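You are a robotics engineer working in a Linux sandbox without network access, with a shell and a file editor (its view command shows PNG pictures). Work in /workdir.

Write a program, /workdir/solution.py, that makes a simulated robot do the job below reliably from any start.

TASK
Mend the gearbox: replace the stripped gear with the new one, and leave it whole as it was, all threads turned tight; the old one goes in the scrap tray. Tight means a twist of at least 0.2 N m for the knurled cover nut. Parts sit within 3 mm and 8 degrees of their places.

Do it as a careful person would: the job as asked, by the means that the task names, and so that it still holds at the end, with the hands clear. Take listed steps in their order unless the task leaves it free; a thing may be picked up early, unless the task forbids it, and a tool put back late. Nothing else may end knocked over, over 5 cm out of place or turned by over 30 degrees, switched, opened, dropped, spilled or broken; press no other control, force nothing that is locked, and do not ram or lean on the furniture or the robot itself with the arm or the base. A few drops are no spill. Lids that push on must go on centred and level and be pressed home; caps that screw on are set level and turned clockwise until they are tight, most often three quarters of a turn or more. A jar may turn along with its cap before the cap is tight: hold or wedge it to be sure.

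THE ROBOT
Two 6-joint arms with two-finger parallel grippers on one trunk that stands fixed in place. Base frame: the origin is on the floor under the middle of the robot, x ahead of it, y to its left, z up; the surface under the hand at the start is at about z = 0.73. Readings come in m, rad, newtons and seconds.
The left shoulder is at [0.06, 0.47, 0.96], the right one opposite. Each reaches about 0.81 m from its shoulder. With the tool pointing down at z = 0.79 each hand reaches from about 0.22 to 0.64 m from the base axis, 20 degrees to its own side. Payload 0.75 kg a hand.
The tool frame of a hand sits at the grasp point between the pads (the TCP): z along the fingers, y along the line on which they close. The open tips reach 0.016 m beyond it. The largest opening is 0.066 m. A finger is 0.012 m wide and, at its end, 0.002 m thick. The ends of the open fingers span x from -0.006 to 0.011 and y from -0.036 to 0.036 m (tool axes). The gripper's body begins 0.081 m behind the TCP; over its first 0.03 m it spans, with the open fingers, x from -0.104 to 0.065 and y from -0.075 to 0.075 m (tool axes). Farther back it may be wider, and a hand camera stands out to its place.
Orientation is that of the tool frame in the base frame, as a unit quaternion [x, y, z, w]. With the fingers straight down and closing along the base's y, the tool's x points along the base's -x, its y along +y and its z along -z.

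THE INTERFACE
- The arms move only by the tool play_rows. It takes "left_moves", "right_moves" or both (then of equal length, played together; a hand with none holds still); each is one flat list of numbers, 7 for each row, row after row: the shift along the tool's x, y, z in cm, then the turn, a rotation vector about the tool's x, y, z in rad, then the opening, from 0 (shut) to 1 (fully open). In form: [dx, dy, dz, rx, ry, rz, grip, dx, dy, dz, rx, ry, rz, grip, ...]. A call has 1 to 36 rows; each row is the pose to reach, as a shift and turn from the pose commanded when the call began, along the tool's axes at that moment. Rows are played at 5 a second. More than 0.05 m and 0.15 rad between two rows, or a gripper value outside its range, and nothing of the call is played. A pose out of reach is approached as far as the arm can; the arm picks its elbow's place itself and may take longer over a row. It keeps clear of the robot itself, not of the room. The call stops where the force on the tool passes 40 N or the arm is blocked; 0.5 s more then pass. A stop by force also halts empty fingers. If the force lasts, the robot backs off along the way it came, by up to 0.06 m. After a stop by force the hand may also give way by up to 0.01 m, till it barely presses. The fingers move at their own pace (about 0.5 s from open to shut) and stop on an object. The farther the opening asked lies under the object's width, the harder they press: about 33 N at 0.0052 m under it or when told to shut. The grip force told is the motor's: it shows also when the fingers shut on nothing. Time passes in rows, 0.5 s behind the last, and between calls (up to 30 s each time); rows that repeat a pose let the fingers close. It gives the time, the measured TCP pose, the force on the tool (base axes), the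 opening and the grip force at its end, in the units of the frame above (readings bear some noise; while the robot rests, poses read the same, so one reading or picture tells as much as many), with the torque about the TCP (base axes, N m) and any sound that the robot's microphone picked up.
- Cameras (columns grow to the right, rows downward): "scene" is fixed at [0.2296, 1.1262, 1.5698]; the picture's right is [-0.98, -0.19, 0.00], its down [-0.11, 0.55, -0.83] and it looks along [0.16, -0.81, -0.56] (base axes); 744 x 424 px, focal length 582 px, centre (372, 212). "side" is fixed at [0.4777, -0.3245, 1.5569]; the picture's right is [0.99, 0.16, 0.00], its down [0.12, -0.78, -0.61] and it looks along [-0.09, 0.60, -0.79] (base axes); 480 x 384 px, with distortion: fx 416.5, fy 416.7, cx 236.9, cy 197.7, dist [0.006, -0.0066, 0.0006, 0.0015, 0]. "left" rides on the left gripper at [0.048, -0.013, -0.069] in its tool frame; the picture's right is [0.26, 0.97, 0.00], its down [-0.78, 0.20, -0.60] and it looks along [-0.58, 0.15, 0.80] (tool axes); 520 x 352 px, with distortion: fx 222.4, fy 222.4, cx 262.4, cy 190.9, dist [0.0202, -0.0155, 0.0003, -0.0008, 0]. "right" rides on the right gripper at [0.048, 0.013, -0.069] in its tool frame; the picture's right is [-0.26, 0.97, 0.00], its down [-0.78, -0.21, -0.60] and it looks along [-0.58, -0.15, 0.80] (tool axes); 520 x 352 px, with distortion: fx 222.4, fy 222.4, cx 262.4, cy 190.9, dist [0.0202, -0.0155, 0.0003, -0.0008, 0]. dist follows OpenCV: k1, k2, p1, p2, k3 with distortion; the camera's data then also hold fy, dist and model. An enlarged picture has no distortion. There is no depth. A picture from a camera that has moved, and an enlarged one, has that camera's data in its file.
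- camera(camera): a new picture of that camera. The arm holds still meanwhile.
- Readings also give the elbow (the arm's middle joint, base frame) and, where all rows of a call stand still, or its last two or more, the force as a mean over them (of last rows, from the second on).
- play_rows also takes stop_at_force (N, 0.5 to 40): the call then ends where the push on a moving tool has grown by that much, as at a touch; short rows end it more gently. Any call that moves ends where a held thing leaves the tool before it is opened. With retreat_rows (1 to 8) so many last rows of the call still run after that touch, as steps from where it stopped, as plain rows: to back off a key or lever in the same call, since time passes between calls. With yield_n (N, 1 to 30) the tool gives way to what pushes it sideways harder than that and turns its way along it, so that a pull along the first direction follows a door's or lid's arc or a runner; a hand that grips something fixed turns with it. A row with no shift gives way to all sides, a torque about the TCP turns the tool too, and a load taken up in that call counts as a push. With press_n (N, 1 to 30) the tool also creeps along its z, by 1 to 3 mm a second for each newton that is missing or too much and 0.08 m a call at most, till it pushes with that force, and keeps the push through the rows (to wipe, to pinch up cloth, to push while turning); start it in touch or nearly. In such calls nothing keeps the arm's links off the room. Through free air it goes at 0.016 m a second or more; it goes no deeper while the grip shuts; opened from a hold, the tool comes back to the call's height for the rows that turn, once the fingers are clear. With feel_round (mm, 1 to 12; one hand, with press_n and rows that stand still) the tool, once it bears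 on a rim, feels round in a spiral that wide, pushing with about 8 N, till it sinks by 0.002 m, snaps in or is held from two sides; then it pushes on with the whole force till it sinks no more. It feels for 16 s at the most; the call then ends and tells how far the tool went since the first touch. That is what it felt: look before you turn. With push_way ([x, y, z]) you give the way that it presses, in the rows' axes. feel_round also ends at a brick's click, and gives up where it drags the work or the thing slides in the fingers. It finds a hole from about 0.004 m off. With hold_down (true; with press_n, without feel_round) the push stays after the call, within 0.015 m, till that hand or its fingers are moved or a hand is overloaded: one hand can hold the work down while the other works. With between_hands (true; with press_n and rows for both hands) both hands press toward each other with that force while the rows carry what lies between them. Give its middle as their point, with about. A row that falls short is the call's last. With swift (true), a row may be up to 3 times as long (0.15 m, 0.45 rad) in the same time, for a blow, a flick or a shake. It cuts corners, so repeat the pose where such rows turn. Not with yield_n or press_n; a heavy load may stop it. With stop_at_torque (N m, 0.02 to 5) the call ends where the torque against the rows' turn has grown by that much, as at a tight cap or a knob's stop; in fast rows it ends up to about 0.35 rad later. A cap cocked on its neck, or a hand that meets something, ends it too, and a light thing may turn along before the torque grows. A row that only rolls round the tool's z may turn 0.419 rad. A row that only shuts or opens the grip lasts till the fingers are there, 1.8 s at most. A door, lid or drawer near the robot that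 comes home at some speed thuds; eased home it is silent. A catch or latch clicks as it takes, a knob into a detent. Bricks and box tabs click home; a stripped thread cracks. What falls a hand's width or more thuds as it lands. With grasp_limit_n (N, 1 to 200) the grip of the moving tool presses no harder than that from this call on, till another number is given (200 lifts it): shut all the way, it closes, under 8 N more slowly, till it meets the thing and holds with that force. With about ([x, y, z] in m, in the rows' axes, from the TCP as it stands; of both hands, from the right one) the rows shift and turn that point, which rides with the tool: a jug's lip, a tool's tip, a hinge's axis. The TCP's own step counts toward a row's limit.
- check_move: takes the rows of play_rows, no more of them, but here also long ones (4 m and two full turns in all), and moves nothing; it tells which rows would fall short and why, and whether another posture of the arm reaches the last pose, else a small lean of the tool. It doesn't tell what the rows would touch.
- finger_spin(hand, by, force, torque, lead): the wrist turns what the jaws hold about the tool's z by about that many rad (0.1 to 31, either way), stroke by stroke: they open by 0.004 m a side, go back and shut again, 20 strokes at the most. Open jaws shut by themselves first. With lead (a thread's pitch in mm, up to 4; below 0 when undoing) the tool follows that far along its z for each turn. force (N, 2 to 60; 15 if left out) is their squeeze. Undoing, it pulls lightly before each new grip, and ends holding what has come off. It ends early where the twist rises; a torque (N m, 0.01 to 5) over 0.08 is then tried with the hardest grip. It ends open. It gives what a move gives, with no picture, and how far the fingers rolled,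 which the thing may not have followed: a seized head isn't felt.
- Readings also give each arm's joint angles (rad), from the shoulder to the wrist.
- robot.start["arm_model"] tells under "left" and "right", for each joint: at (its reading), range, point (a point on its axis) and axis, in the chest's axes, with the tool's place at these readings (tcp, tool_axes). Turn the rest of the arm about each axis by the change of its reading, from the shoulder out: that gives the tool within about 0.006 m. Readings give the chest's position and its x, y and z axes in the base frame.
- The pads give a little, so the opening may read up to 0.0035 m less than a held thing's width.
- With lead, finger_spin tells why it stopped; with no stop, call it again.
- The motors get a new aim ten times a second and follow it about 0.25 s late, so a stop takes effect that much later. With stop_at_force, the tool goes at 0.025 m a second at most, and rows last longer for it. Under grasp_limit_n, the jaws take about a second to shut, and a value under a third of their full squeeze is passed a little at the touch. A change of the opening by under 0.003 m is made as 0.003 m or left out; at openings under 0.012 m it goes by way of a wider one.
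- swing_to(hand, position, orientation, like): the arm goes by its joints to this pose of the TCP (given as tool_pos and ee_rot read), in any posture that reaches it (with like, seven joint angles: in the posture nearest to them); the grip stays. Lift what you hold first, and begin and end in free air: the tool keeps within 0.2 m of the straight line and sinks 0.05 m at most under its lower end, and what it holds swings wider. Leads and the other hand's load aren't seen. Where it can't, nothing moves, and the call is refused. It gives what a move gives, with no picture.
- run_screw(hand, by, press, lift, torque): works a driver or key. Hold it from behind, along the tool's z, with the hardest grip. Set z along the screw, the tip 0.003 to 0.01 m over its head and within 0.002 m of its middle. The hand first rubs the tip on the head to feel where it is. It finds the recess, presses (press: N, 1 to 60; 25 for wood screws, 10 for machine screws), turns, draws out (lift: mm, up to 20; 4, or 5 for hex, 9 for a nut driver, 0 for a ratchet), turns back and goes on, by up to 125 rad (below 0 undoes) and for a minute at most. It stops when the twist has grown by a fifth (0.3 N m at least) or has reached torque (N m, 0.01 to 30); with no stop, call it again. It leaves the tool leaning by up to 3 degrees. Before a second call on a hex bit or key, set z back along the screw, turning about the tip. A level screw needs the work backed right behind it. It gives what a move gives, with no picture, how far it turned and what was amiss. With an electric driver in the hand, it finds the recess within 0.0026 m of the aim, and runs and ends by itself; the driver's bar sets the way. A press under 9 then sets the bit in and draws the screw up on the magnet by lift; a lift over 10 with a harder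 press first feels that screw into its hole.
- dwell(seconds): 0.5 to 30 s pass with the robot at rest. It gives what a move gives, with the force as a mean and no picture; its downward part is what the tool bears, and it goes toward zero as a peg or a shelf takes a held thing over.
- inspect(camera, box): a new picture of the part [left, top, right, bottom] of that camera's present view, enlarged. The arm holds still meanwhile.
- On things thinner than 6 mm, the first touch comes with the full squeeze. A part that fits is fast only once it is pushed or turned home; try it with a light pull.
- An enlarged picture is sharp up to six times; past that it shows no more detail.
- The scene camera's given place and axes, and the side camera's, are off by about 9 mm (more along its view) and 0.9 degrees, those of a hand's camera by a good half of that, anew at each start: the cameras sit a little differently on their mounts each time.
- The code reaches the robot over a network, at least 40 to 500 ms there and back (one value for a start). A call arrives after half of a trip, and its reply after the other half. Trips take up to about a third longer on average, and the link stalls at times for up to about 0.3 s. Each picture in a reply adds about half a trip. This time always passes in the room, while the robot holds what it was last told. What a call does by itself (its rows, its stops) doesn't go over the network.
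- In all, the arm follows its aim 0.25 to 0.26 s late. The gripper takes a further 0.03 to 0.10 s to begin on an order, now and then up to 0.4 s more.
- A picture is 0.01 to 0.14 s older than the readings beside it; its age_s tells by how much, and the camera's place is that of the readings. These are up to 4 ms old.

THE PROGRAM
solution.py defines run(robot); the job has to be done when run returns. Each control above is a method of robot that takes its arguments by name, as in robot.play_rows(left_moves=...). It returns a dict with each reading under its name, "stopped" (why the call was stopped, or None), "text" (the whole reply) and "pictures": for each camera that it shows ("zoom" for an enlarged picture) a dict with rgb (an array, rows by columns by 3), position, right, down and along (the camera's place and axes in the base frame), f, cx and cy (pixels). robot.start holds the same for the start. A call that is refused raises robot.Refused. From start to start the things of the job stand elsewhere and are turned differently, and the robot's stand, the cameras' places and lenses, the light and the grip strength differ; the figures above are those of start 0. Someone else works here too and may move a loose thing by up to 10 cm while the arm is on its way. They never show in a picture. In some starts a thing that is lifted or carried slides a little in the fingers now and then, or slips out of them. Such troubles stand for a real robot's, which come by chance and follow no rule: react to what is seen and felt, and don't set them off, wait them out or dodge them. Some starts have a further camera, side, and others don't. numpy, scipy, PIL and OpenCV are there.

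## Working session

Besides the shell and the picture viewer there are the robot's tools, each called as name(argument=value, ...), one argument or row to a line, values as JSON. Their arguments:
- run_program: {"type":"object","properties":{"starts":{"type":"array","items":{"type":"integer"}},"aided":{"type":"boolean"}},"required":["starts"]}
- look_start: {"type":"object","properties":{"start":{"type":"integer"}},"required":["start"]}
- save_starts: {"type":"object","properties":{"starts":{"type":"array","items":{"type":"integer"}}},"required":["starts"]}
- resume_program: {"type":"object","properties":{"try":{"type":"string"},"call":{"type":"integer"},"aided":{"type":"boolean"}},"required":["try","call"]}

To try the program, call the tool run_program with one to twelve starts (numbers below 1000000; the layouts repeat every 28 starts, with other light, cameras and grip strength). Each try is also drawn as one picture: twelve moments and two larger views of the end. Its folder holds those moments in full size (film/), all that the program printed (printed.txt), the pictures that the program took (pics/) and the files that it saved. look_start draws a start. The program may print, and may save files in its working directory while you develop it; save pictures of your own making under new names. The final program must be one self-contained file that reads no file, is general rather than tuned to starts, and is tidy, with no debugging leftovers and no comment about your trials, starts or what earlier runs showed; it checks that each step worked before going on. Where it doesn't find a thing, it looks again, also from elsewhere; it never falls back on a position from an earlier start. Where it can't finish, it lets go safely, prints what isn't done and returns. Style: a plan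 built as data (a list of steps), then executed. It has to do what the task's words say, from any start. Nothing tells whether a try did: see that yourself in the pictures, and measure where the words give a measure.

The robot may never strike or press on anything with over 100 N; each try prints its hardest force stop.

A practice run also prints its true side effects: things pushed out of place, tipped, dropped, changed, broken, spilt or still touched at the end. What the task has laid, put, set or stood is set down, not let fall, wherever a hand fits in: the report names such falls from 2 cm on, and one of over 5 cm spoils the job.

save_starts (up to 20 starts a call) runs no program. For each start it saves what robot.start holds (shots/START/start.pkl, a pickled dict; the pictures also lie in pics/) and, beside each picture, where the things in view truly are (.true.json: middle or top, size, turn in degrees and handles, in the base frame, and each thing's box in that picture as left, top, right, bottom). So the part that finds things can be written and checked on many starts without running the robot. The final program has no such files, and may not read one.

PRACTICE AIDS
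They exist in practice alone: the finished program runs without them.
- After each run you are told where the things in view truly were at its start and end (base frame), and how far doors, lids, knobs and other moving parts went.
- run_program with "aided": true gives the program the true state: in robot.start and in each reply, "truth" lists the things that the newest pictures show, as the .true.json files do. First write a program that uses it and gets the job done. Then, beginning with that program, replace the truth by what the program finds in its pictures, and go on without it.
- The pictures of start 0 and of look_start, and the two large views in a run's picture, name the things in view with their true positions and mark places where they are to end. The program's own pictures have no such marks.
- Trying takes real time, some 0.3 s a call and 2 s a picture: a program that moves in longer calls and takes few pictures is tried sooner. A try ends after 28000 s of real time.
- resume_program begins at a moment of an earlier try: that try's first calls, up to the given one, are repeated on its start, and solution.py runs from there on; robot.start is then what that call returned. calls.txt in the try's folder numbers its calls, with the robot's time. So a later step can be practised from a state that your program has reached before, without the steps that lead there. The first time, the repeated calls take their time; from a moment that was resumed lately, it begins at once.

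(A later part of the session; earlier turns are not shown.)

```bash
cd /workdir && cat src/d_view.py src/e_arm.py
```

```text
# ---------------------------------------------------------------- fitting edge models to a picture

def camera_pose(picture):
    axes = np.c_[picture['right'], picture['down'], picture['along']]
    return pose(Rotation.from_matrix(axes).as_matrix(), picture['position'])


class View:
    """A picture without distortion, taken from the pose eye."""

    def __init__(self, picture, eye):
        self.rgb, self.eye, self.f = picture['rgb'], eye, picture['f']
        self.centre = np.array([picture['cx'], picture['cy']]) - 0.5
        self.size = np.array(self.rgb.shape[1::-1])
        self.blocked = np.zeros(self.rgb.shape[:2], np.uint8)
        self.image = cv2.GaussianBlur(np.sqrt(self.rgb.astype(np.float32) + 12) * 20, (0, 0), 0.8)
        smooth = cv2.GaussianBlur(self.image, (0, 0), 0.8)
        gx, gy = cv2.Sobel(smooth, cv2.CV_32F, 1, 0) / 8, cv2.Sobel(smooth, cv2.CV_32F, 0, 1) / 8
        a, b = (gx * gx - gy * gy).mean(2), (2 * gx * gy).mean(2)
        slope, way = np.sqrt(np.hypot(a, b)), np.arctan2(b, a) / 2
        grid = np.dstack(np.meshgrid(*map(np.arange, self.size)))
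        beside = [self.sample(slope, grid + k * np.dstack([np.cos(way), np.sin(way)])) for k in (-1, 1)]
        self.noise = max(0.25, float(np.median(slope)))
        ridge = (slope >= np.maximum(*beside)) * np.clip((slope / self.noise - 1.5) / 4, 0, 1)
        self.ridges = np.dstack([ridge * np.cos(2 * way), ridge * np.sin(2 * way)]).astype(np.float32)

    @staticmethod
    def sample(image, pixels):
        return cv2.remap(image, pixels.astype(np.float32), None, cv2.INTER_LINEAR, borderMode=cv2.BORDER_REPLICATE)

    def project(self, points):
        local = apply(inv(self.eye), points)
        return self.centre + self.f * local[..., :2] / np.maximum(local[..., 2:], 1e-3)

    def on_plane(self, pixel, z):
        ray = self.eye[:3, :3] @ np.r_[pixel - self.centre, self.f]
        return self.eye[:3, 3] + ray * (z - self.eye[2, 3]) / ray[2]

    def block(self, points, margin=7):
        """Leave out the part of the picture that lies within the outline of these points."""
        outline = cv2.convexHull(np.clip(self.project(points), -3e3, 3e3).astype(np.int32))
        cv2.fillConvexPoly(self.blocked, outline, 1)
        cv2.polylines(self.blocked, [outline], True, 1, margin)

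    def shown(self, shape, T):
        """The edge samples in sight: points, pixels, normals in the picture, pixels per metre, weights."""
        eye = apply(inv(T), self.eye[:3, 3])
        edges = shape.samples(eye)
        rays = eye - edges[:, :3]
        rays /= np.linalg.norm(rays, axis=1)[:, None]
        local = apply(inv(self.eye) @ T, edges[:, :3])
        pixels = self.project(apply(T, edges[:, :3]))
        good = (local[:, 2] > 0.02) & (pixels > 3).all(1) & (pixels < self.size - 4).all(1)
        good &= ~edges[:, 6:9].any(1) | ((edges[:, 6:9] * rays).sum(1) > 0.08)
        good &= np.abs((edges[:, 3:6] * rays).sum(1)) < 0.985
        k = np.nonzero(good)[0]
        k = k[self.blocked[pixels[k, 1].astype(int), pixels[k, 0].astype(int)] == 0]
        k = k[~shape.hides(edges[k, :3], eye)]
        local, ways = local[k], edges[k, 3:6] @ (self.eye[:3, :3].T @ T[:3, :3]).T
        tangents = ways[:, :2] * local[:, 2:] - local[:, :2] * ways[:, 2:]
        normals = tangents[:, ::-1] * (-1, 1) / (np.linalg.norm(tangents, axis=1)[:, None] + 1e-12)
        gains = np.c_[normals, -(normals * local[:, :2]).sum(1) / local[:, 2]] * self.f / local[:, 2:]
        return apply(T, edges[k, :3]), pixels[k], normals, gains @ self.eye[:3, :3].T, edges[k, 9]

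    def seek(self, pixels, normals, reach):
        """How far along its normal each sample's edge lies in the picture, and how clear it is."""
        steps = np.arange(-reach - 1.5, reach + 1.6, 0.5)
        tangents = normals[:, ::-1] * (1, -1)
        lanes = [self.sample(self.image, (pixels + k * tangents)[:, None] + steps[:, None] * normals[:, None])
                 for k in (-1, 0, 1)]
        profile = sum(lanes) / 3
        across = np.sqrt(((profile[:, 2:] - profile[:, :-2]) ** 2).mean(2))
        along = np.sqrt(((lanes[2] - lanes[0])[:, 2:-2] ** 2).mean(2)) / 2
        a, b, c = across[:, :-2], across[:, 1:-1], across[:, 2:]
        peak = (b >= a) & (b > c) & (along < 0.7 * b)
        offsets = np.where(peak, steps[2:-2] + 0.25 * (a - c) / np.minimum(a - 2 * b + c, -1e-6), 0)
        clarity = peak * np.clip((b / self.noise - 1.5) / 5, 0, 1)
        merit = clarity * np.sqrt(b / (b.max(1, keepdims=True) + 1e-6)) * np.exp(-0.5 * (offsets / (0.6 * reach)) ** 2)
        best = np.arange(len(pixels)), merit.argmax(1)
        return offsets[best], clarity[best]

    def refine(self, shape, T, doubt, reaches=(7, 5, 4, 3, 2, 2)):
        """The pose near T that fits best, and the share of its edges that the picture bears out.

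        doubt is how far T may be off: sideways, in height, in tilt and in yaw.
        """
        prior, stiffness = T, np.diag(np.array(doubt, float)[[0, 0, 1, 2, 2, 3]] ** -2)
        for reach in reaches:
            points, pixels, normals, gains, weights = self.shown(shape, T)
            if weights.sum() < 20:
                return T, 0.0
            offsets, clarity = self.seek(pixels, normals, reach)
            middle = apply(T, shape.middle)
            J = np.c_[gains, np.cross(points - middle, gains)]
            back = np.r_[apply(prior, shape.middle) - middle, turn_vector(prior[:3, :3] @ T[:3, :3].T)]
            x = np.zeros(6)
            for k in range(6):
                w = 0.3 * weights * clarity / (1 + ((offsets - J @ x) / max(0.5, reach / (2 + k))) ** 2)
                x = np.linalg.solve(J.T @ (w[:, None] * J) + stiffness, J.T @ (w * offsets) + stiffness @ back)
            R = turn(x[3:])
            T = pose(R, middle - R @ middle + x[:3]) @ T
        return T, float(np.average(clarity * np.exp(-0.5 * (offsets - J @ x) ** 2), weights=weights))

    def locate(self, shape, guesses, reach, doubt, keep=4):
        """Slide each guess over the picture by up to reach (m) and refine those that match best."""
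        middle = apply(guesses[0], shape.middle)
        reach = int(np.clip(reach * self.f / np.linalg.norm(middle - self.eye[:3, 3]), 2, 150))
        ridges = cv2.copyMakeBorder(cv2.GaussianBlur(self.ridges, (0, 0), 2.0), *[reach] * 4, cv2.BORDER_CONSTANT)
        matches = []
        for T in guesses:
            points, pixels, normals, _, weights = self.shown(shape, T)
            if weights.sum() < 20:
                continue
            cells = np.round(pixels).astype(int)
            low, high = cells.min(0), cells.max(0) + 1
            stencil = np.zeros((*(high - low)[::-1], 2), np.float32)
            doubled = np.c_[normals[:, 0] ** 2 - normals[:, 1] ** 2, 2 * normals.prod(1)]
            np.add.at(stencil, tuple((cells - low).T[::-1]), doubled * weights[:, None] / weights.sum())
            scores = cv2.matchTemplate(ridges[low[1]:high[1] + 2 * reach, low[0]:high[0] + 2 * reach],
                                       stencil, cv2.TM_CCORR)
            _, score, _, at = cv2.minMaxLoc(scores)
            middle = points.mean(0)
            moved = self.on_plane(self.project(middle) + at - reach, middle[2])
            matches.append((score, flat(*moved - middle) @ T))
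        matches.sort(key=lambda match: -match[0])
        fits = [self.refine(shape, T, doubt) for T in [guesses[0]] + [T for _, T in matches[:keep]]]
        return max(fits, key=lambda fit: fit[1])


# ---------------------------------------------------------------- the arms

JOINTS = [0, 1, 3, 4, 5, 6]
OPEN = 66
HARDEST = 200


class Arm:
    """Moves one arm by its readings, allowing for the sag and the friction of its joints."""

    def __init__(self, robot, side):
        self.robot, self.side = robot, side
        self.outward = 1 if side == 'left' else -1
        self.mirror = np.array([self.outward, 1, 1, self.outward, 1, self.outward])
        model, chest = robot.start['arm_model'][side], np.array(robot.start['chest position'])
        self.zero, self.limits = np.array(model['at'])[JOINTS] * self.mirror, np.array(model['range'])[JOINTS]
        self.pivots = np.array(model['point'])[JOINTS] + chest
        self.axes = np.array(model['axis'])[JOINTS] * self.mirror[:, None]
        self.axes /= np.linalg.norm(self.axes, axis=1)[:, None]
        self.rest = pose(Rotation.from_matrix(np.array(model['tool_axes']).T).as_matrix(), model['tcp'] + chest)
        self.stretch = np.linalg.norm(np.diff(self.pivots[[1, 2, 4]], axis=0), axis=1).sum()
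        self.length = np.linalg.norm(self.rest[:3, 3] - self.pivots[4])
        self.sag = np.array([0, -9, 3, 0, 0, 0]) * 1e-3
        self.play = np.array([1.5, 12, 6, 3, 3, 3]) * 1e-3
        self.variance = np.tile(np.diag([5e-3, 2e-3]) ** 2, (6, 1, 1))
        self.opening = 1.0
        self.note(robot.start)
        self.aim = self.forward(self.q + self.sag)[0]

    def forward(self, q):
        """The tool's pose at these joint angles, and its Jacobian."""
        T, axes, pivots = np.eye(4), [], []
        for axis, pivot, angle in zip(self.axes, self.pivots, q - self.zero):
            axes.append(T[:3, :3] @ axis)
            pivots.append(apply(T, pivot))
            R = turn(axis * angle)
            T = T @ pose(R, pivot - R @ pivot)
        T = T @ self.rest
        return T, np.c_[np.cross(axes, T[:3, 3] - pivots), axes].T

    def solve(self, goal, q):
        """The joint angles nearest to q that reach goal, or None."""
        q = np.array(q)
        for _ in range(40):
            T, J = self.forward(q)
            miss = np.r_[goal[:3, 3] - T[:3, 3], turn_vector(goal[:3, :3] @ T[:3, :3].T)]
            if np.abs(miss).max() < 1e-6:
                return q
            step = np.linalg.solve(J.T @ J + 1e-7 * np.eye(6), J.T @ miss)
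            q += step * min(1, 0.4 / np.abs(step).max())
        return None

    def posture(self, goal):
        """Joint angles for goal with the elbow up and clear of the joints' limits, or None."""
        wrist = goal[:3, 3] - self.length * goal[:3, 2] - self.pivots[1]
        waist, span = -np.arctan2(wrist[1], wrist[0]), np.linalg.norm(wrist)
        if span > self.stretch - 1.5 * MM:
            return None
        bend = np.arccos(span / self.stretch)
        shoulder, elbow = np.arccos(wrist[2] / span) - bend - 0.2, 2 * bend + 0.2
        q = self.solve(goal, [waist, shoulder, elbow, 0, np.pi - shoulder - elbow, wrap(waist + heading(goal) + np.pi)])
        if q is None:
            return None
        q[5] = wrap(q[5])
        inside = (q > self.limits[:, 0] + 0.08).all() and (q < self.limits[:, 1] - 0.08).all()
        return q if inside and q[4] > 0.25 else None

    def note(self, reply):
        q = np.array(reply[self.side + '_joint angles'])[JOINTS] * self.mirror
        T, J = self.forward(q)
        self.q = q + np.linalg.pinv(J[:3]) @ (reply[self.side + '_tool_pos'] - T[:3, 3])
        self.read = self.forward(self.q)[0]
        self.gap = reply[self.side + '_grip_width'] / MM

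    def send(self, aims, **options):
        """Play these poses as rows. The only stop that is no trouble is one at a torque asked for."""
        for first in range(0, len(aims), 36):
            rows = []
            for T in aims[first:first + 36]:
                step = inv(self.aim) @ T
                rows += [*100 * step[:3, 3], *turn_vector(step[:3, :3]), self.opening]
            try:
                reply = self.robot.play_rows(**{self.side + '_moves': [float(x) for x in rows]}, **options)
            except self.robot.Refused as refusal:
                raise Trouble(f'a move was refused: {refusal}')
            self.aim = T
            self.note(reply)
            if reply['stopped'] or any('out of reach' in key for key in reply):
                self.aim = self.read
                self.variance[:, 0, 0] += 8e-3 ** 2
                if 'torque' not in (reply['stopped'] or ''):
                    raise Trouble(f"the {self.side} hand stopped: {reply['stopped'] or 'out of reach'}")
                break
        return reply

    def learn(self, lag, way, travel):
        """Update each joint's sag and play from how far it stayed behind its aim."""
        travel = min(travel, 0.2)
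        for j in range(6):
            self.variance[j] += np.diag([1e-3 + 0.03 * travel, 3e-4 + 0.005 * travel]) ** 2
            if way[j]:
                h = np.array([1, way[j]])
                gain = self.variance[j] @ h / (h @ self.variance[j] @ h + 1e-3 ** 2)
                miss = lag[j] - self.sag[j] - way[j] * self.play[j]
                self.sag[j] += gain[0] * miss
                self.play[j] = max(0, self.play[j] + gain[1] * miss)
                self.variance[j] -= np.outer(gain, h @ self.variance[j])

    def follow(self, path, free):
        """Go through these joint angles; free tells that nothing is touched on the way."""
        start, stuck, way, aims = self.q, self.q, np.zeros(6), []
        for q in path:
            moves = np.abs(q - stuck) > 3e-4
            way, stuck = np.where(moves, np.sign(q - stuck), way), np.where(moves, q, stuck)
            if not aims:
                aims.append(start + self.sag + 0.8 * way * self.play)
            aims.append(q + self.sag + way * self.play)
        last = aims[-1]
        self.send([self.forward(q)[0] for q in aims + [last, last, path[-1] + self.sag]])
        if free:
            self.learn(last - self.q, way, np.abs(self.q - start).max())

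    def glide(self, goal, step, free):
        """Go to goal in a straight line, by step (m) a row at most."""
        end = self.posture(goal)
        if end is None:
            raise Trouble(f'the {self.side} hand cannot reach {np.round(goal[:3, 3], 3)}')
        swing = max(apart(self.read, goal)[1], np.abs(end - self.q).max())
        count = int(np.ceil(max(2, 1.5 * apart(self.read, goal)[0] / step, 1.5 * swing / 0.11)))
        path = []
        for t in np.arange(1, count + 1) / count:
            t = t * t * (3 - 2 * t)
            q = self.q + t * (end - self.q)
            on_line = self.solve(pose(self.forward(q)[0][:3, :3], (1 - t) * self.read[:3, 3] + t * goal[:3, 3]), q)
            path.append(q if on_line is None else on_line)
        self.follow(path, free)

    def roll_to(self, angle):
        """Turn the last joint alone."""
        count = int(np.ceil(abs(angle - self.q[5]) / 0.41))
        turns = np.linspace(0, self.q[5] - angle, count + 1)
        self.send([self.aim @ flat(yaw=a) for a in [*turns[1:], turns[-1]]])

    def jaws(self, gap, force=HARDEST):
        if gap == 0 or self.opening != gap / OPEN:
            self.opening = gap / OPEN
            self.send([self.aim], grasp_limit_n=force)


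class Hand(Arm):
    """An arm with its camera, which shows how far the fingers truly are from where they are read."""

    def __init__(self, robot, side):
        self.load = None
        super().__init__(robot, side)
        self.home = pose(down(0), (0.28, 0.42 * self.outward, 1.05))
        self.lens = robot.start['pictures'][side]
        self.mount = inv(self.read) @ camera_pose(self.lens)
        self.lean, self.rise, self.flange = np.eye(3), 0.0, np.eye(4)
        self.levelled_at = None

    @property
    def tool(self):
        return pose(self.lean @ self.read[:3, :3], self.read[:3, 3] + self.rise * UP) @ self.flange

    @property
    def eye(self):
        return self.tool @ self.mount

    def as_read(self, T):
        T = T @ inv(self.flange)
        return pose(self.lean.T @ T[:3, :3], T[:3, 3] - self.rise * UP)

    def note(self, reply):
        super().note(reply)
        if self.load:
            self.load.pose = self.tool @ self.load.grip

    def slack(self, tools):
        """For many poses at once: how far the arm stays short of its full stretch, and its roll."""
        wrists = tools[:, :3, 3] - self.length * tools[:, :3, 2] @ self.lean - self.pivots[1]
        rolls = np.arctan2(-tools[:, 0, 1], tools[:, 1, 1]) - np.arctan2(wrists[:, 1], wrists[:, 0])
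        return self.stretch - np.linalg.norm(wrists, axis=1), wrap(rolls)

    def within_reach(self, *poses):
        """The first of these poses that the arm reaches well, or else the last."""
        return next((T for T, slack in zip(poses, self.slack(np.array(poses))[0]) if slack > 4 * MM), poses[-1])

    def go(self, T, step=0.04, free=True):
        self.glide(self.as_read(T), step, free)
        if self.load and self.gap < self.load.width - 5:
            raise Trouble(f'the {self.load.name} slipped out of the fingers')

    def carry(self, T, step=0.01, free=True):
        """Bring the load to T; tells by how much (mm) it stayed higher."""
        self.go(T @ inv(self.load.grip), step, free)
        return (self.load.pose[2, 3] - T[2, 3]) / MM

    def settle(self, T, within=0.7 * MM):
        for _ in range(4):
            if aside(T, self.tool) < within and apart(T, self.tool)[0] < 2 * within and apart(T, self.tool)[1] < DEG:
                return
            self.go(T, 0.01)

    def twist(self, centre, start, angle, pace, **options):
        """From the pose start, turn clockwise round the upright through the pose centre and follow the thread."""
        path, count = [self.q], int(np.ceil(abs(angle) / pace))
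        for a in np.arange(1, count + 1) * angle / count:
            T = centre @ flat(z=-a / (2 * np.pi) * PITCH * MM, yaw=-a) @ inv(centre) @ start
            path.append(self.solve(self.as_read(T), path[-1]))
            if path[-1] is None:
                raise Trouble(f'the {self.side} hand cannot turn the nut where it is')
        return self.send([self.forward(q + self.sag)[0] for q in path[1:] + path[-1:] * (count < 36)], **options)

    def picture(self, points, eye):
        """The part of the camera's view that holds these points, enlarged; all of it for no points."""
        size = np.array(self.lens['rgb'].shape[1::-1])
        low, high = 0 * size, size
        if points is not None:
            local = apply(inv(eye), points)
            pixels = (self.lens['cx'], self.lens['cy']) + self.lens['f'] * local[:, :2] / np.maximum(local[:, 2:], 0.01)
            low, high = np.clip(pixels.min(0), 0, size), np.clip(pixels.max(0), 0, size)
        half = size / 2 * np.clip(((high - low) / size).max(), 0.2, 1)
        middle = np.clip((low + high) / 2, half, size - half)
        box = [int(round(x)) for x in (*middle - half, *middle + half)]
        return View(self.robot.inspect(camera=self.side, box=box)['pictures']['zoom'], eye)

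    def calibrate(self):
        """Find the camera's true place on the gripper from the fingers in its picture."""
        shape, mount = finger_shape(self.gap), self.mount
        towards = mount[:3, 3] / np.linalg.norm(mount[:3, 3])
        for span, reach, depths in ((0.07, 0.025, range(-21, 22, 3)), (0.046, 0.002, (0, -2, 2))):
            view = self.picture([(0, y, 0.012) for y in (-span, span)], mount)
            guesses = [flat(*towards * d * MM) for d in sorted(depths, key=abs)]
            T, quality = view.locate(shape, guesses, reach, (0.01, 0.01, 0.01, 0.01), keep=8)
            DBG('fingers', self, view, shape, T, quality)
            mount = inv(T) @ mount
        if quality < 0.65:
            raise Trouble(f'the {self.side} camera does not show its fingers clearly')
        self.mount = mount

    def view(self, points=None, margin=0.0, of_load=False):
        """A view of these points, less what the fingers and their load hide."""
        if points is not None:
            points = np.vstack([points + (x, y, 0) for x in (-margin, margin) for y in (-margin, margin)])
        view = self.picture(points, self.eye)
        for side in (-1, 1):
            for hull in FINGER_HULLS:
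                view.block(apply(self.tool, (np.array(hull) + (0, self.gap / 2, 0)) * (MM, side * MM, MM)))
        if self.load and not of_load:
            edges = apply(self.load.pose, self.load.shape.points)
            for piece in edges[:, None] if self.load.clear else [edges]:
                view.block(piece)
        return view

    def sight(self, thing, guesses, reach, rise, lean, turns=None):
        """Fit a thing within reach (m) of one of the guesses; it may be off by rise in height and by lean in tilt."""
        view = self.view(apply(guesses[0], thing.shape.points), reach + 3 * MM, thing is self.load)
        starts = [guess @ flat(yaw=a) for guess in guesses for a in (thing.turns if turns is None else turns)]
        T, quality = view.locate(thing.shape, starts, reach, (reach, rise, lean, 0.1), keep=3 + len(guesses))
        DBG(thing.name, self, view, thing.shape, T, quality)
        return T if quality > thing.enough else None

    def look(self, thing, guess, reach, turns=None):
        """Find a level thing of known height; what it shows of tilt and height is the arm's own error."""
        drift = 1 if self.levelled_at is None else np.dot(apart(self.read, self.levelled_at), (1, 0.04))
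        T = self.sight(thing, [guess], reach, min(8, 0.5 + 20 * drift) * MM, min(0.06, 0.003 + 0.08 * drift), turns)
        if T is None:
            return None
        seen = inv(self.tool) @ T
        self.lean = turn(np.cross(T[:3, 2], UP)) @ self.lean
        self.rise += (guess - self.tool @ seen)[2, 3]
        self.levelled_at = self.read
        if self.load:
            self.load.pose = self.tool @ self.load.grip
        return levelled(self.tool @ seen)

    def check_load(self):
        """Measure how the load sits in the fingers."""
        part = self.load
        slid = [self.tool @ pose(turn([0, pitch * DEG, 0]), PAD + shift * MM * UP) @ flat(*-PAD) @ part.grip
                for shift in (0, -4, 4) for pitch in (0, -10, 10, -20, 20)]
        for guesses, reach in ((slid[:1], 3 * MM), (slid, 7 * MM)):
            T = self.sight(part, guesses, reach, 2 * MM, 0.06)
            if T is not None:
                part.pose, part.grip = T, inv(self.tool) @ T
                return
        raise Trouble(f'the {part.name} is not in the fingers as it should be')

    def true_up(self, sightings):
        """Fit how the fingers sit on the roll axis to views of one level thing at several rolls."""
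        def errors(x):
            return pose(turn([*x[:2], 0]), [*x[2:4], 0]), turn([*x[4:], 0])

        def spread(x):
            flange, lean = errors(x)
            seen = np.array([pose(lean @ read[:3, :3], read[:3, 3]) @ flange @ T for read, T in sightings])
            tops = seen[:, :3, 3] + 0.08 * seen[:, :3, 2]
            return np.r_[(tops - tops.mean(0)).ravel() / 3e-4, seen[:, :2, 2].ravel() / 3e-3,
                         x[:2] / 0.03, x[2:4] / 4e-3]

        self.flange, self.lean = errors(least_squares(spread, np.zeros(6)).x)
```

```bash
cd /workdir && cat src/f_things.py src/g_bench.py src/h_route.py
```

```text
# ---------------------------------------------------------------- the things, and how they are spotted from afar

RED, BLUE, TAN, LIGHT = (1, -0.5, -0.5), (-1, 0, 1), (1, 0, -1), (0.2, 0.2, 0.2)
TILTS = np.array([0, 10, -10, 20, -20, 28, -28]) * DEG


@dataclass(eq=False)
class Thing:
    """Sizes are in mm. Its outline, at the height level, stands out in colour; with either_way, or by lack of it."""
    name: str
    size: tuple
    level: float
    colour: tuple
    shape: Shape = None
    either_way: bool = False
    enough: float = 0.45
    pose: np.ndarray = None

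    @property
    def round(self):
        return self.size[0] == self.size[1]

    @property
    def turns(self):
        """The turns about its axis that a fit starts from."""
        return wrap(np.arange(0, self.shape.period - 1e-6, 3 * DEG), self.shape.period) if self.round else (0, -0.1, 0.1)

    def distance(self, points):
        """How far these points lie from it."""
        local, half = apply(inv(self.pose), points), np.array(self.size) * MM / 2
        beyond = np.maximum(np.abs(local - (0, 0, half[2])) - half, 0)
        if self.round:
            return np.hypot(np.maximum(np.hypot(local[..., 0], local[..., 1]) - half[0], 0), beyond[..., 2])
        return np.linalg.norm(beyond, axis=-1)

    def edges_from_above(self, view, grid, power):
        """The slope of its colour on this level grid, as complex numbers of length 1 at most, and where it is seen."""
        pixels = view.project(grid)
        seen = (pixels > 2).all(2) & (pixels < view.size - 3).all(2) & (view.sample(view.blocked, pixels) == 0)
        tint = cv2.GaussianBlur(np.log(view.rgb + np.float32(20)) @ np.float32(self.colour), (0, 0), 0.8)
        tint = cv2.GaussianBlur(view.sample(tint, pixels), (0, 0), 0.8)
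        slope = (cv2.Sobel(tint, cv2.CV_32F, 1, 0) + 1j * cv2.Sobel(tint, cv2.CV_32F, 0, 1)) / 8
        grain = max(0.004, 5 * np.median(np.abs(slope[seen]))) if seen.any() else 1
        return seen * np.abs(slope) ** 2 / (np.abs(slope) ** 2 + grain ** 2) * np.exp(1j * power * np.angle(slope)), seen

    def spot(self, views, centre, reach, height=0):
        """Its likeliest poses within reach (m) of centre, standing at this height, each with a score up to 1."""
        cell, power = np.clip(self.size[0] / 20, 1.5, 4) * MM, 2 if self.either_way else 1
        pad = int(np.hypot(*self.size[:2]) / 2 * MM / cell) + 2
        steps = np.arange(-int(reach / cell) - pad, int(reach / cell) + pad + 1) * cell
        xs, ys = np.meshgrid(centre[0] + steps, centre[1] + steps)
        grid = np.dstack([xs, ys, 0 * xs + BOARD_Z + (height + self.level) * MM])
        fields, seen = zip(*(self.edges_from_above(view, grid, power) for view in views))
        field = sum(fields) / np.maximum(sum(seen), 1)
        field = cv2.GaussianBlur(np.dstack([field.real, field.imag]).astype(np.float32), (0, 0), 1.2)
        rim, (a, b) = Shape(), np.array(self.size[:2]) / 2
        rim.rim(circle(a - 1) if self.round else rectangle(a, b), 0, one_sided=True, step=1)
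        yaws, scores = [0] if self.round else np.linspace(0, np.pi, int(1.6 * pad), endpoint=False), []
        for yaw in yaws:
            points, normals = (rim.edges[:, k:k + 2] @ (1, 1j) * np.exp(1j * yaw) for k in (0, 6))
            stencil, inward = np.zeros((2 * pad + 1, 2 * pad + 1, 2), np.float32), (-normals) ** power / len(points)
            cells = np.round(np.c_[points.imag, points.real] / cell).astype(int) + pad
            np.add.at(stencil, tuple(cells.T), np.c_[inward.real, inward.imag])
            scores.append(cv2.matchTemplate(field, stencil, cv2.TM_CCORR))
        best, which = np.max(scores, 0), np.argmax(scores, 0)
        peaks = sorted(np.argwhere(best >= cv2.dilate(best, np.ones((pad, pad)))), key=lambda at: -best[tuple(at)])
        return [(flat(xs[0, j + pad], ys[i + pad, 0], BOARD_Z + height * MM, yaws[which[i, j]]), best[i, j])
                for i, j in peaks[:8]]


@dataclass(eq=False)
class Part(Thing):
    """A part of the gearbox. It is held at the height hold, where it is width wide.

    On the housing it sits at shaft, with its foot at the height seat; on its way down it may catch at the gates.
    Its place is 'seat', 'shaft' (on it, but not home), 'board', 'tray', 'hand', or None while that is not known.
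    """
    slot: str = 'middle'
    hold: float = 24.4
    width: float = 14
    shaft: float = 0
    seat: float = 37
    gates: tuple = (MIDDLE_TIP, TEETH_TOP)
    clear: bool = False
    place: str = 'seat'
    grip: np.ndarray = None

    @property
    def spins(self):
        """The turns about its axis that make no difference to where it is."""
        return np.array([flat(yaw=a) for a in (np.arange(12) * 30 * DEG if self.round else [0])])

    @property
    def grasps(self):
        """The poses of the tool that hold it, in its own frame."""
        return np.array([pose(down(yaw) @ turn([0, a, 0]), (self.hold + 5 * abs(np.sin(a))) * MM * UP) @ flat(*-PAD)
                         for a in TILTS for yaw in ([0] if self.round else [0, np.pi])])


def gearbox_parts():
    gear = dict(size=(51, 51, 26), level=8)
    return [Part('nut', (26, 26, 15), 15, RED, nut_shape(),
                 slot='nut', hold=10.5, width=26, seat=78, gates=(MIDDLE_TIP,)),
            Part('cover', (148, 38, 8), 8, LIGHT, cover_shape(),
                 slot='cover', hold=6.5, width=38, seat=64, gates=(MIDDLE_TIP, SIDE_TIP), clear=True),
            Part('output gear', (51, 51, 26), 17.5, BLUE, output_gear_shape(),
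                 slot='output', shaft=SHAFT_X, gates=(SIDE_TIP, TEETH_TOP)),
            Part('stripped gear', **gear, colour=TAN, shape=middle_gear_shape(), enough=0.38),
            Part('new gear', **gear, colour=LIGHT, shape=middle_gear_shape(), place='board')]


# ---------------------------------------------------------------- knowing where things are

ON_HOUSING = ('seat', 'shaft')
WORK_MIDDLE, WORK_REACH = (0.40, 0.05), 0.45


class Bench:
    """The hands and the things on the board: where they are, and how to get about between them."""

    def __init__(self, robot):
        self.hands = [Hand(robot, side) for side in ('left', 'right')]
        self.parts = {part.name: part for part in gearbox_parts()}
        self.board = Thing('board', (640, 320, 0), -2, TAN, either_way=True)
        self.behind = Thing('things behind the board', (900, 200, 300), 0, LIGHT)
        self.tray = Thing('scrap tray', (85, 110, 22), 20, RED)
        self.housing = Thing('housing', (152, 70, 87), 36, LIGHT, either_way=True)
        self.pinion = Thing('motor pinion', (27, 27, 26), 8, TAN, motor_pinion_shape())
        self.missing = set()

    @property
    def holder(self):
        return next((hand for hand in self.hands if hand.load), None)

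    def obstacles(self, but=()):
        things = [self.housing, self.tray, self.behind] + [p for p in self.parts.values() if p.place == 'board']
        return [thing for thing in things if thing.pose is not None and thing not in but]

    def on_shaft(self, part, height, yaw=0.0):
        return self.housing.pose @ flat(part.shaft * MM, 0, height * MM, yaw)

    def height(self, T):
        return (T[2, 3] - BOARD_Z) / MM

    def travel(self, hand, goal):
        """Take the hand to goal, up and over what stands between, once the other one is out of its way."""
        for other in self.hands:
            if other is not hand and aside(other.tool, other.home) > 0.04:
                self.cross(other, other.home)
        self.cross(hand, goal)

    def cross(self, hand, goal):
        start, load = hand.tool, hand.load
        points = apply(load.grip, load.shape.points) if load else np.array([(0, y, 0.017) for y in (-0.04, 0.04)])
        hang = max(-(points @ T[2, :3]).min() + 0.03 * (np.pi - tilt(T)) for T in (start, goal))
        width = max(np.linalg.norm(points[:, :2], axis=1).max(), 0.06) + 0.015
        track = np.linspace(start[:3, 3], goal[:3, 3], 30) * (1, 1, 0) + BOARD_Z * UP
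        tops = [thing.size[2] for thing in self.obstacles([self.behind]) if thing.distance(track).min() < width]
        level = BOARD_Z + (max(tops + [10]) + 13) * MM + hang
        if aside(start, goal) > 5 * MM or apart(start, goal)[1] > 0.15:
            if start[2, 3] < level - 4 * MM:
                hand.go(flat(z=level - start[2, 3]) @ start, 0.015, free=False)
            if goal[2, 3] < level - 4 * MM:
                hand.go(flat(z=level - goal[2, 3]) @ goal, 0.03)
        hand.go(goal, 0.03)

    def see(self, hand, thing, reach, guess=None, turns=None):
        """Look for a thing within reach (m) of where it was, or of guess, and note where it is now."""
        guess = levelled(thing.pose if guess is None else guess)
        if thing is self.tray:
            view = hand.view(apply(guess, np.c_[rectangle(0.045, 0.055), [0.02] * 4]), reach + 0.01)
            T, score = thing.spot([view], guess[:2, 3], reach)[0]
            DBG('tray', hand, view, None, T, score)
            T = T if score > (0.3 if hand.load else 0.55) else None
        else:
            mounted = [part for part in self.parts.values() if part.place in ON_HOUSING]
            self.housing.shape = housing_shape(tuple(part.slot for part in mounted))
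            T = hand.look(thing, guess, reach, turns)
            if T is not None and thing is self.housing and thing.pose is not None:
                T = T @ flat(yaw=np.pi * (abs(wrap(heading(T) - heading(thing.pose))) > np.pi / 2))
                for part in mounted:
                    part.pose = T @ inv(thing.pose) @ part.pose
        if T is not None:
            thing.pose = T
        return T is not None

    def expect(self, hand, thing, reach):
        """As see, for a thing that has to be there."""
        if not self.see(hand, thing, reach):
            self.missing.add(thing)
            raise Trouble(f'the {thing.name} is not where it was')

    def vantages(self, near):
        """Hands and poses from which the board is seen, the best for the place near first."""
        hands = sorted(self.hands, key=lambda hand: (not hand.load, -hand.outward * near[1]))
        for y in (0.15, 0.01, 0.33):
            for hand in hands[:1] if self.holder else hands:
                for pitch in (0.1, 0.45):
                    yield hand, pose(turn([0, -pitch, 0]) @ down(0), (0.27, y * hand.outward, 1.01))

    def search(self):
        """Look over the board from one place after another till nothing is missing."""
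        known = [thing.pose[:2, 3] for thing in self.missing if thing.pose is not None]
        for hand, vantage in self.vantages(known[0] if known else WORK_MIDDLE):
            if not hand.load:
                hand.jaws(OPEN)
            self.travel(hand, vantage)
            view = hand.view()
            DBG('wide', hand, view, None, flat(), 0)
            for thing in sorted(self.missing, key=lambda thing: -thing.size[0]):
                view.eye = hand.eye
                if self.recognise(hand, view, thing):
                    self.missing.remove(thing)
            if not self.missing:
                return
        raise Trouble('not found: ' + ', '.join(thing.name for thing in self.missing))

    def recognise(self, hand, view, thing):
        """Try the likeliest places of a thing in a wide view, each with a closer look."""
        guesses, turns = thing.spot([view], WORK_MIDDLE, WORK_REACH), None
        others = self.obstacles(self.missing)
        if thing is self.housing:
            nut, turns = self.parts['nut'], np.arange(0, np.pi, 6 * DEG)
            if nut.place in ON_HOUSING:
                guesses = nut.spot([view], WORK_MIDDLE, WORK_REACH, NUT_HOME)[:3] + guesses[:2]
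        guesses = [flat(*T[:2, 3], BOARD_Z, heading(T)) for T, score in guesses
                   if score > 0.25 and all(other.distance(T[:3, 3] * (1, 1, 0) + BOARD_Z * UP) > 0 for other in others)]
        if not any(self.see(hand, thing, 0.015, guess, turns) for guess in guesses[:4]):
            return False
        if thing is self.housing and self.parts['cover'].pose is None:
            view.eye = hand.eye
            self.note_gearbox(view)
        if isinstance(thing, Part):
            thing.place = 'board'
        return True

    def note_gearbox(self, view):
        """Tell the housing's ends apart by the blue output gear, and note where its parts are."""
        def blueness(T):
            ring = np.c_[circle(16, (SHAFT_X, 0)), np.full(48, 55)] * MM
            return np.median(np.log(view.sample(view.rgb, view.project(apply(T, ring))[None])[0] + 20.0) @ BLUE)

        self.housing.pose = max((self.housing.pose @ flat(yaw=a) for a in (0, np.pi)), key=blueness)
        for part in self.parts.values():
            if part.place == 'seat':
                part.pose = self.on_shaft(part, NUT_HOME if part.slot == 'nut' else part.seat)

    def find_board(self):
        """Find the board round the housing by its orange rim."""
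        views = []
        for hand, vantage in self.vantages(WORK_MIDDLE):
            self.travel(hand, vantage)
            self.see(hand, self.housing, 0.015)
            views.append(hand.view())
            T, score = self.board.spot(views, self.housing.pose[:2, 3], 0.13)[0]
            DBG('board', hand, views[-1], None, T, score)
            if len(views) > 1 and score > 0.2:
                self.board.pose = T @ flat(yaw=np.pi * (T[0, 1] < 0))
                self.behind.pose = self.board.pose @ flat(y=0.33)
                return
        raise Trouble('not found: the board')

    def over_housing(self, part):
        """Bring the better placed hand over the part's shaft, its camera looking across the housing."""
        above = self.on_shaft(part, 125)[:3, 3]
        tools = np.array([pose(down(heading(self.housing.pose) + a), above) for a in (np.pi / 2, -np.pi / 2)])
        hand = max(self.hands, key=lambda hand: hand.slack(tools)[0][0])
        hand.jaws(OPEN)
        self.travel(hand, tools[np.abs(hand.slack(tools)[1]).argmin()])
        return hand

    def find_on_shaft(self, hand, part):
        """With the hand over the housing: whether the part is on its shaft, and if so, how far down."""
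        self.expect(hand, self.housing, 0.015)
        yaw = heading(inv(self.housing.pose) @ part.pose)
        heights = (NUT_HOME, 75, part.seat) if part.slot == 'nut' else (part.seat, part.gates[-1])
        T = hand.sight(part, [self.on_shaft(part, height, yaw) for height in heights], 3 * MM, 2 * MM, 0.03)
        if T is None or aside(T, self.on_shaft(part, 0)) > 3 * MM:
            part.place = None
            return False
        part.pose, part.place = T, 'seat' if self.height(T) < part.seat + 2.5 else 'shaft'
        return True


# ---------------------------------------------------------------- choosing hands, grasps and resting places

RELAY_COST = 4.0


class Planner(Bench):
    """Weighs the ways to bring a part to a place: with one hand, or by way of a free spot on the board."""

    def goal(self, part, place):
        return raised(self.tray.pose, 4) if place == 'tray' else self.on_shaft(part, part.seat)

    def strain(self, hand, part, place, poses, grasps):
        """How awkward it is to hold the part at each pose, in each of its spins, with each grasp."""
        tools = poses[:, None, None] @ part.spins[:, None] @ grasps
        shape, tools = tools.shape[:3], tools.reshape(-1, 4, 4)
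        lifted = tools.copy()
        lifted[:, 2, 3] = BOARD_Z + 0.14
        (low, roll), (high, _) = hand.slack(tools), hand.slack(lifted)
        slack, cost = np.minimum(low, high), np.full(len(tools), np.inf)
        k = np.nonzero((slack > 0.010) & (np.abs(roll) < 2.6))[0]
        tools, half = tools[k], part.width / 2 + 6
        hull = np.array([(x, side * y, z) for side in (-1, 1) for x, y, z in (
            (3, half + 2, 16), (12, half + 16, -16), (-12, half + 16, -16), (27, half + 36, -48), (-25, half + 33, -48),
            (70, 35, -55), (65, 75, -81), (-20, 75, -81), (-104, 75, -81), (-104, 25, -81))]) * MM
        points = hull @ tools[:, :3, :3].transpose(0, 2, 1) + tools[:, None, :3, 3]
        around = self.obstacles([part, self.housing if place in ON_HOUSING else self.tray if place == 'tray' else None])
        room = np.min([thing.distance(points).min(1) for thing in around], 0)
        slant = np.arccos(np.clip(-tools[:, 2, 2], -1, 1)) / (10 * DEG)
        cost[k] = slant + 0.15 * np.abs(roll[k]) + np.maximum(0.06 - slack[k], 0) * 15 + 0.02 / (room + 1e-3)
        if place in ON_HOUSING:
            cost[k] += 2 * slant + part.round * np.abs(tools[:, :3, 0] @ self.housing.pose[:3, 0])
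        return cost.reshape(shape)

    def spots(self, part):
        """The poses in which the part can rest on the board, and how cramped each is."""
        radius = part.size[1] / 2 * MM
        span = (part.size[0] - part.size[1]) / 2 * MM
        poses = np.array([self.board.pose @ flat(x, y, 0, yaw) for x in np.arange(-0.28, 0.281, 0.02)
                          for y in np.arange(-0.12, 0.101, 0.02) for yaw in np.arange(1 if part.round else 6) * np.pi / 6])
        points = poses[:, None, :3, 3] + np.linspace(-span, span, 5)[:, None] * poses[:, None, :3, 0]
        inside = (np.array(self.board.size[:2]) * MM / 2 - np.abs(apply(inv(self.board.pose), points)[..., :2])).min((1, 2))
        room = np.min([thing.distance(points).min(1) - 0.015 * (thing is self.housing)
                       for thing in self.obstacles([part])] + [inside], 0) - radius
        way = np.linalg.norm(poses[:, :2, 3] - part.pose[:2, 3], axis=1)
        return poses[room > 0.012], (np.maximum(0.04 - room, 0) * 100 + 2 * way)[room > 0.012]

    def onward(self, hand, part, place, grasps):
        """For each grasp of this hand: the cost of getting the part to place, and where to put it down first."""
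        def least(hand, place, poses, grasps):
            return self.strain(hand, part, place, poses, grasps).min(1)

        direct = np.full(len(grasps), np.inf)
        if place != 'board':
            goal = self.goal(part, place)[None]
            direct = least(hand, place, goal, grasps)[0]
        spots, costs = self.spots(part)
        if not len(spots):
            return direct, [None] * len(grasps)
        if place == 'board':
            costs = costs + 5 * np.maximum(0.15 - np.abs(spots[:, 1, 3]), 0)
        else:
            costs = costs + RELAY_COST + np.min([(least(other, 'board', spots, part.grasps)
                                                  + least(other, place, goal, part.grasps)).min(1) for other in self.hands], 0)
        costs = costs[:, None] + least(hand, 'board', spots, grasps)
        stops = [spots[k] if cost < alone else None for k, cost, alone in zip(costs.argmin(0), costs.min(0), direct)]
        return np.minimum(direct, costs.min(0)), stops

    def best_grasp(self, part, place):
        """The hand that is to take the part to place, and its tool's pose in the part's frame."""
        choices = []
        for hand in self.hands:
            taking = self.strain(hand, part, part.place, part.pose[None], part.grasps)[0]
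            if np.isfinite(taking).any():
                costs = taking + self.onward(hand, part, place, part.grasps)[0]
                spin, k = np.unravel_index(costs.argmin(), costs.shape)
                choices.append((costs[spin, k], hand, part.spins[spin] @ part.grasps[k]))
        cost, hand, grasp = min(choices, key=lambda choice: choice[0], default=(np.inf, None, None))
        if not np.isfinite(cost):
            raise Trouble(f'no hand can bring the {part.name} to its place')
        return hand, grasp

    def best_stop(self, hand, place):
        """Where the hand is to put its load on its way to place: the kind of place, and the load's pose."""
        part = hand.load
        grasp = inv(part.grip)[None]
        (cost,), (stop,) = self.onward(hand, part, place, grasp)
        if not np.isfinite(cost):
            if place == 'board':
                raise Trouble(f'there is no room for the {part.name}')
            return self.best_stop(hand, 'board')
        place, T = (place, self.goal(part, place)) if stop is None else ('board', stop)
        return place, T @ part.spins[self.strain(hand, part, place, T[None], grasp).argmin()]
```

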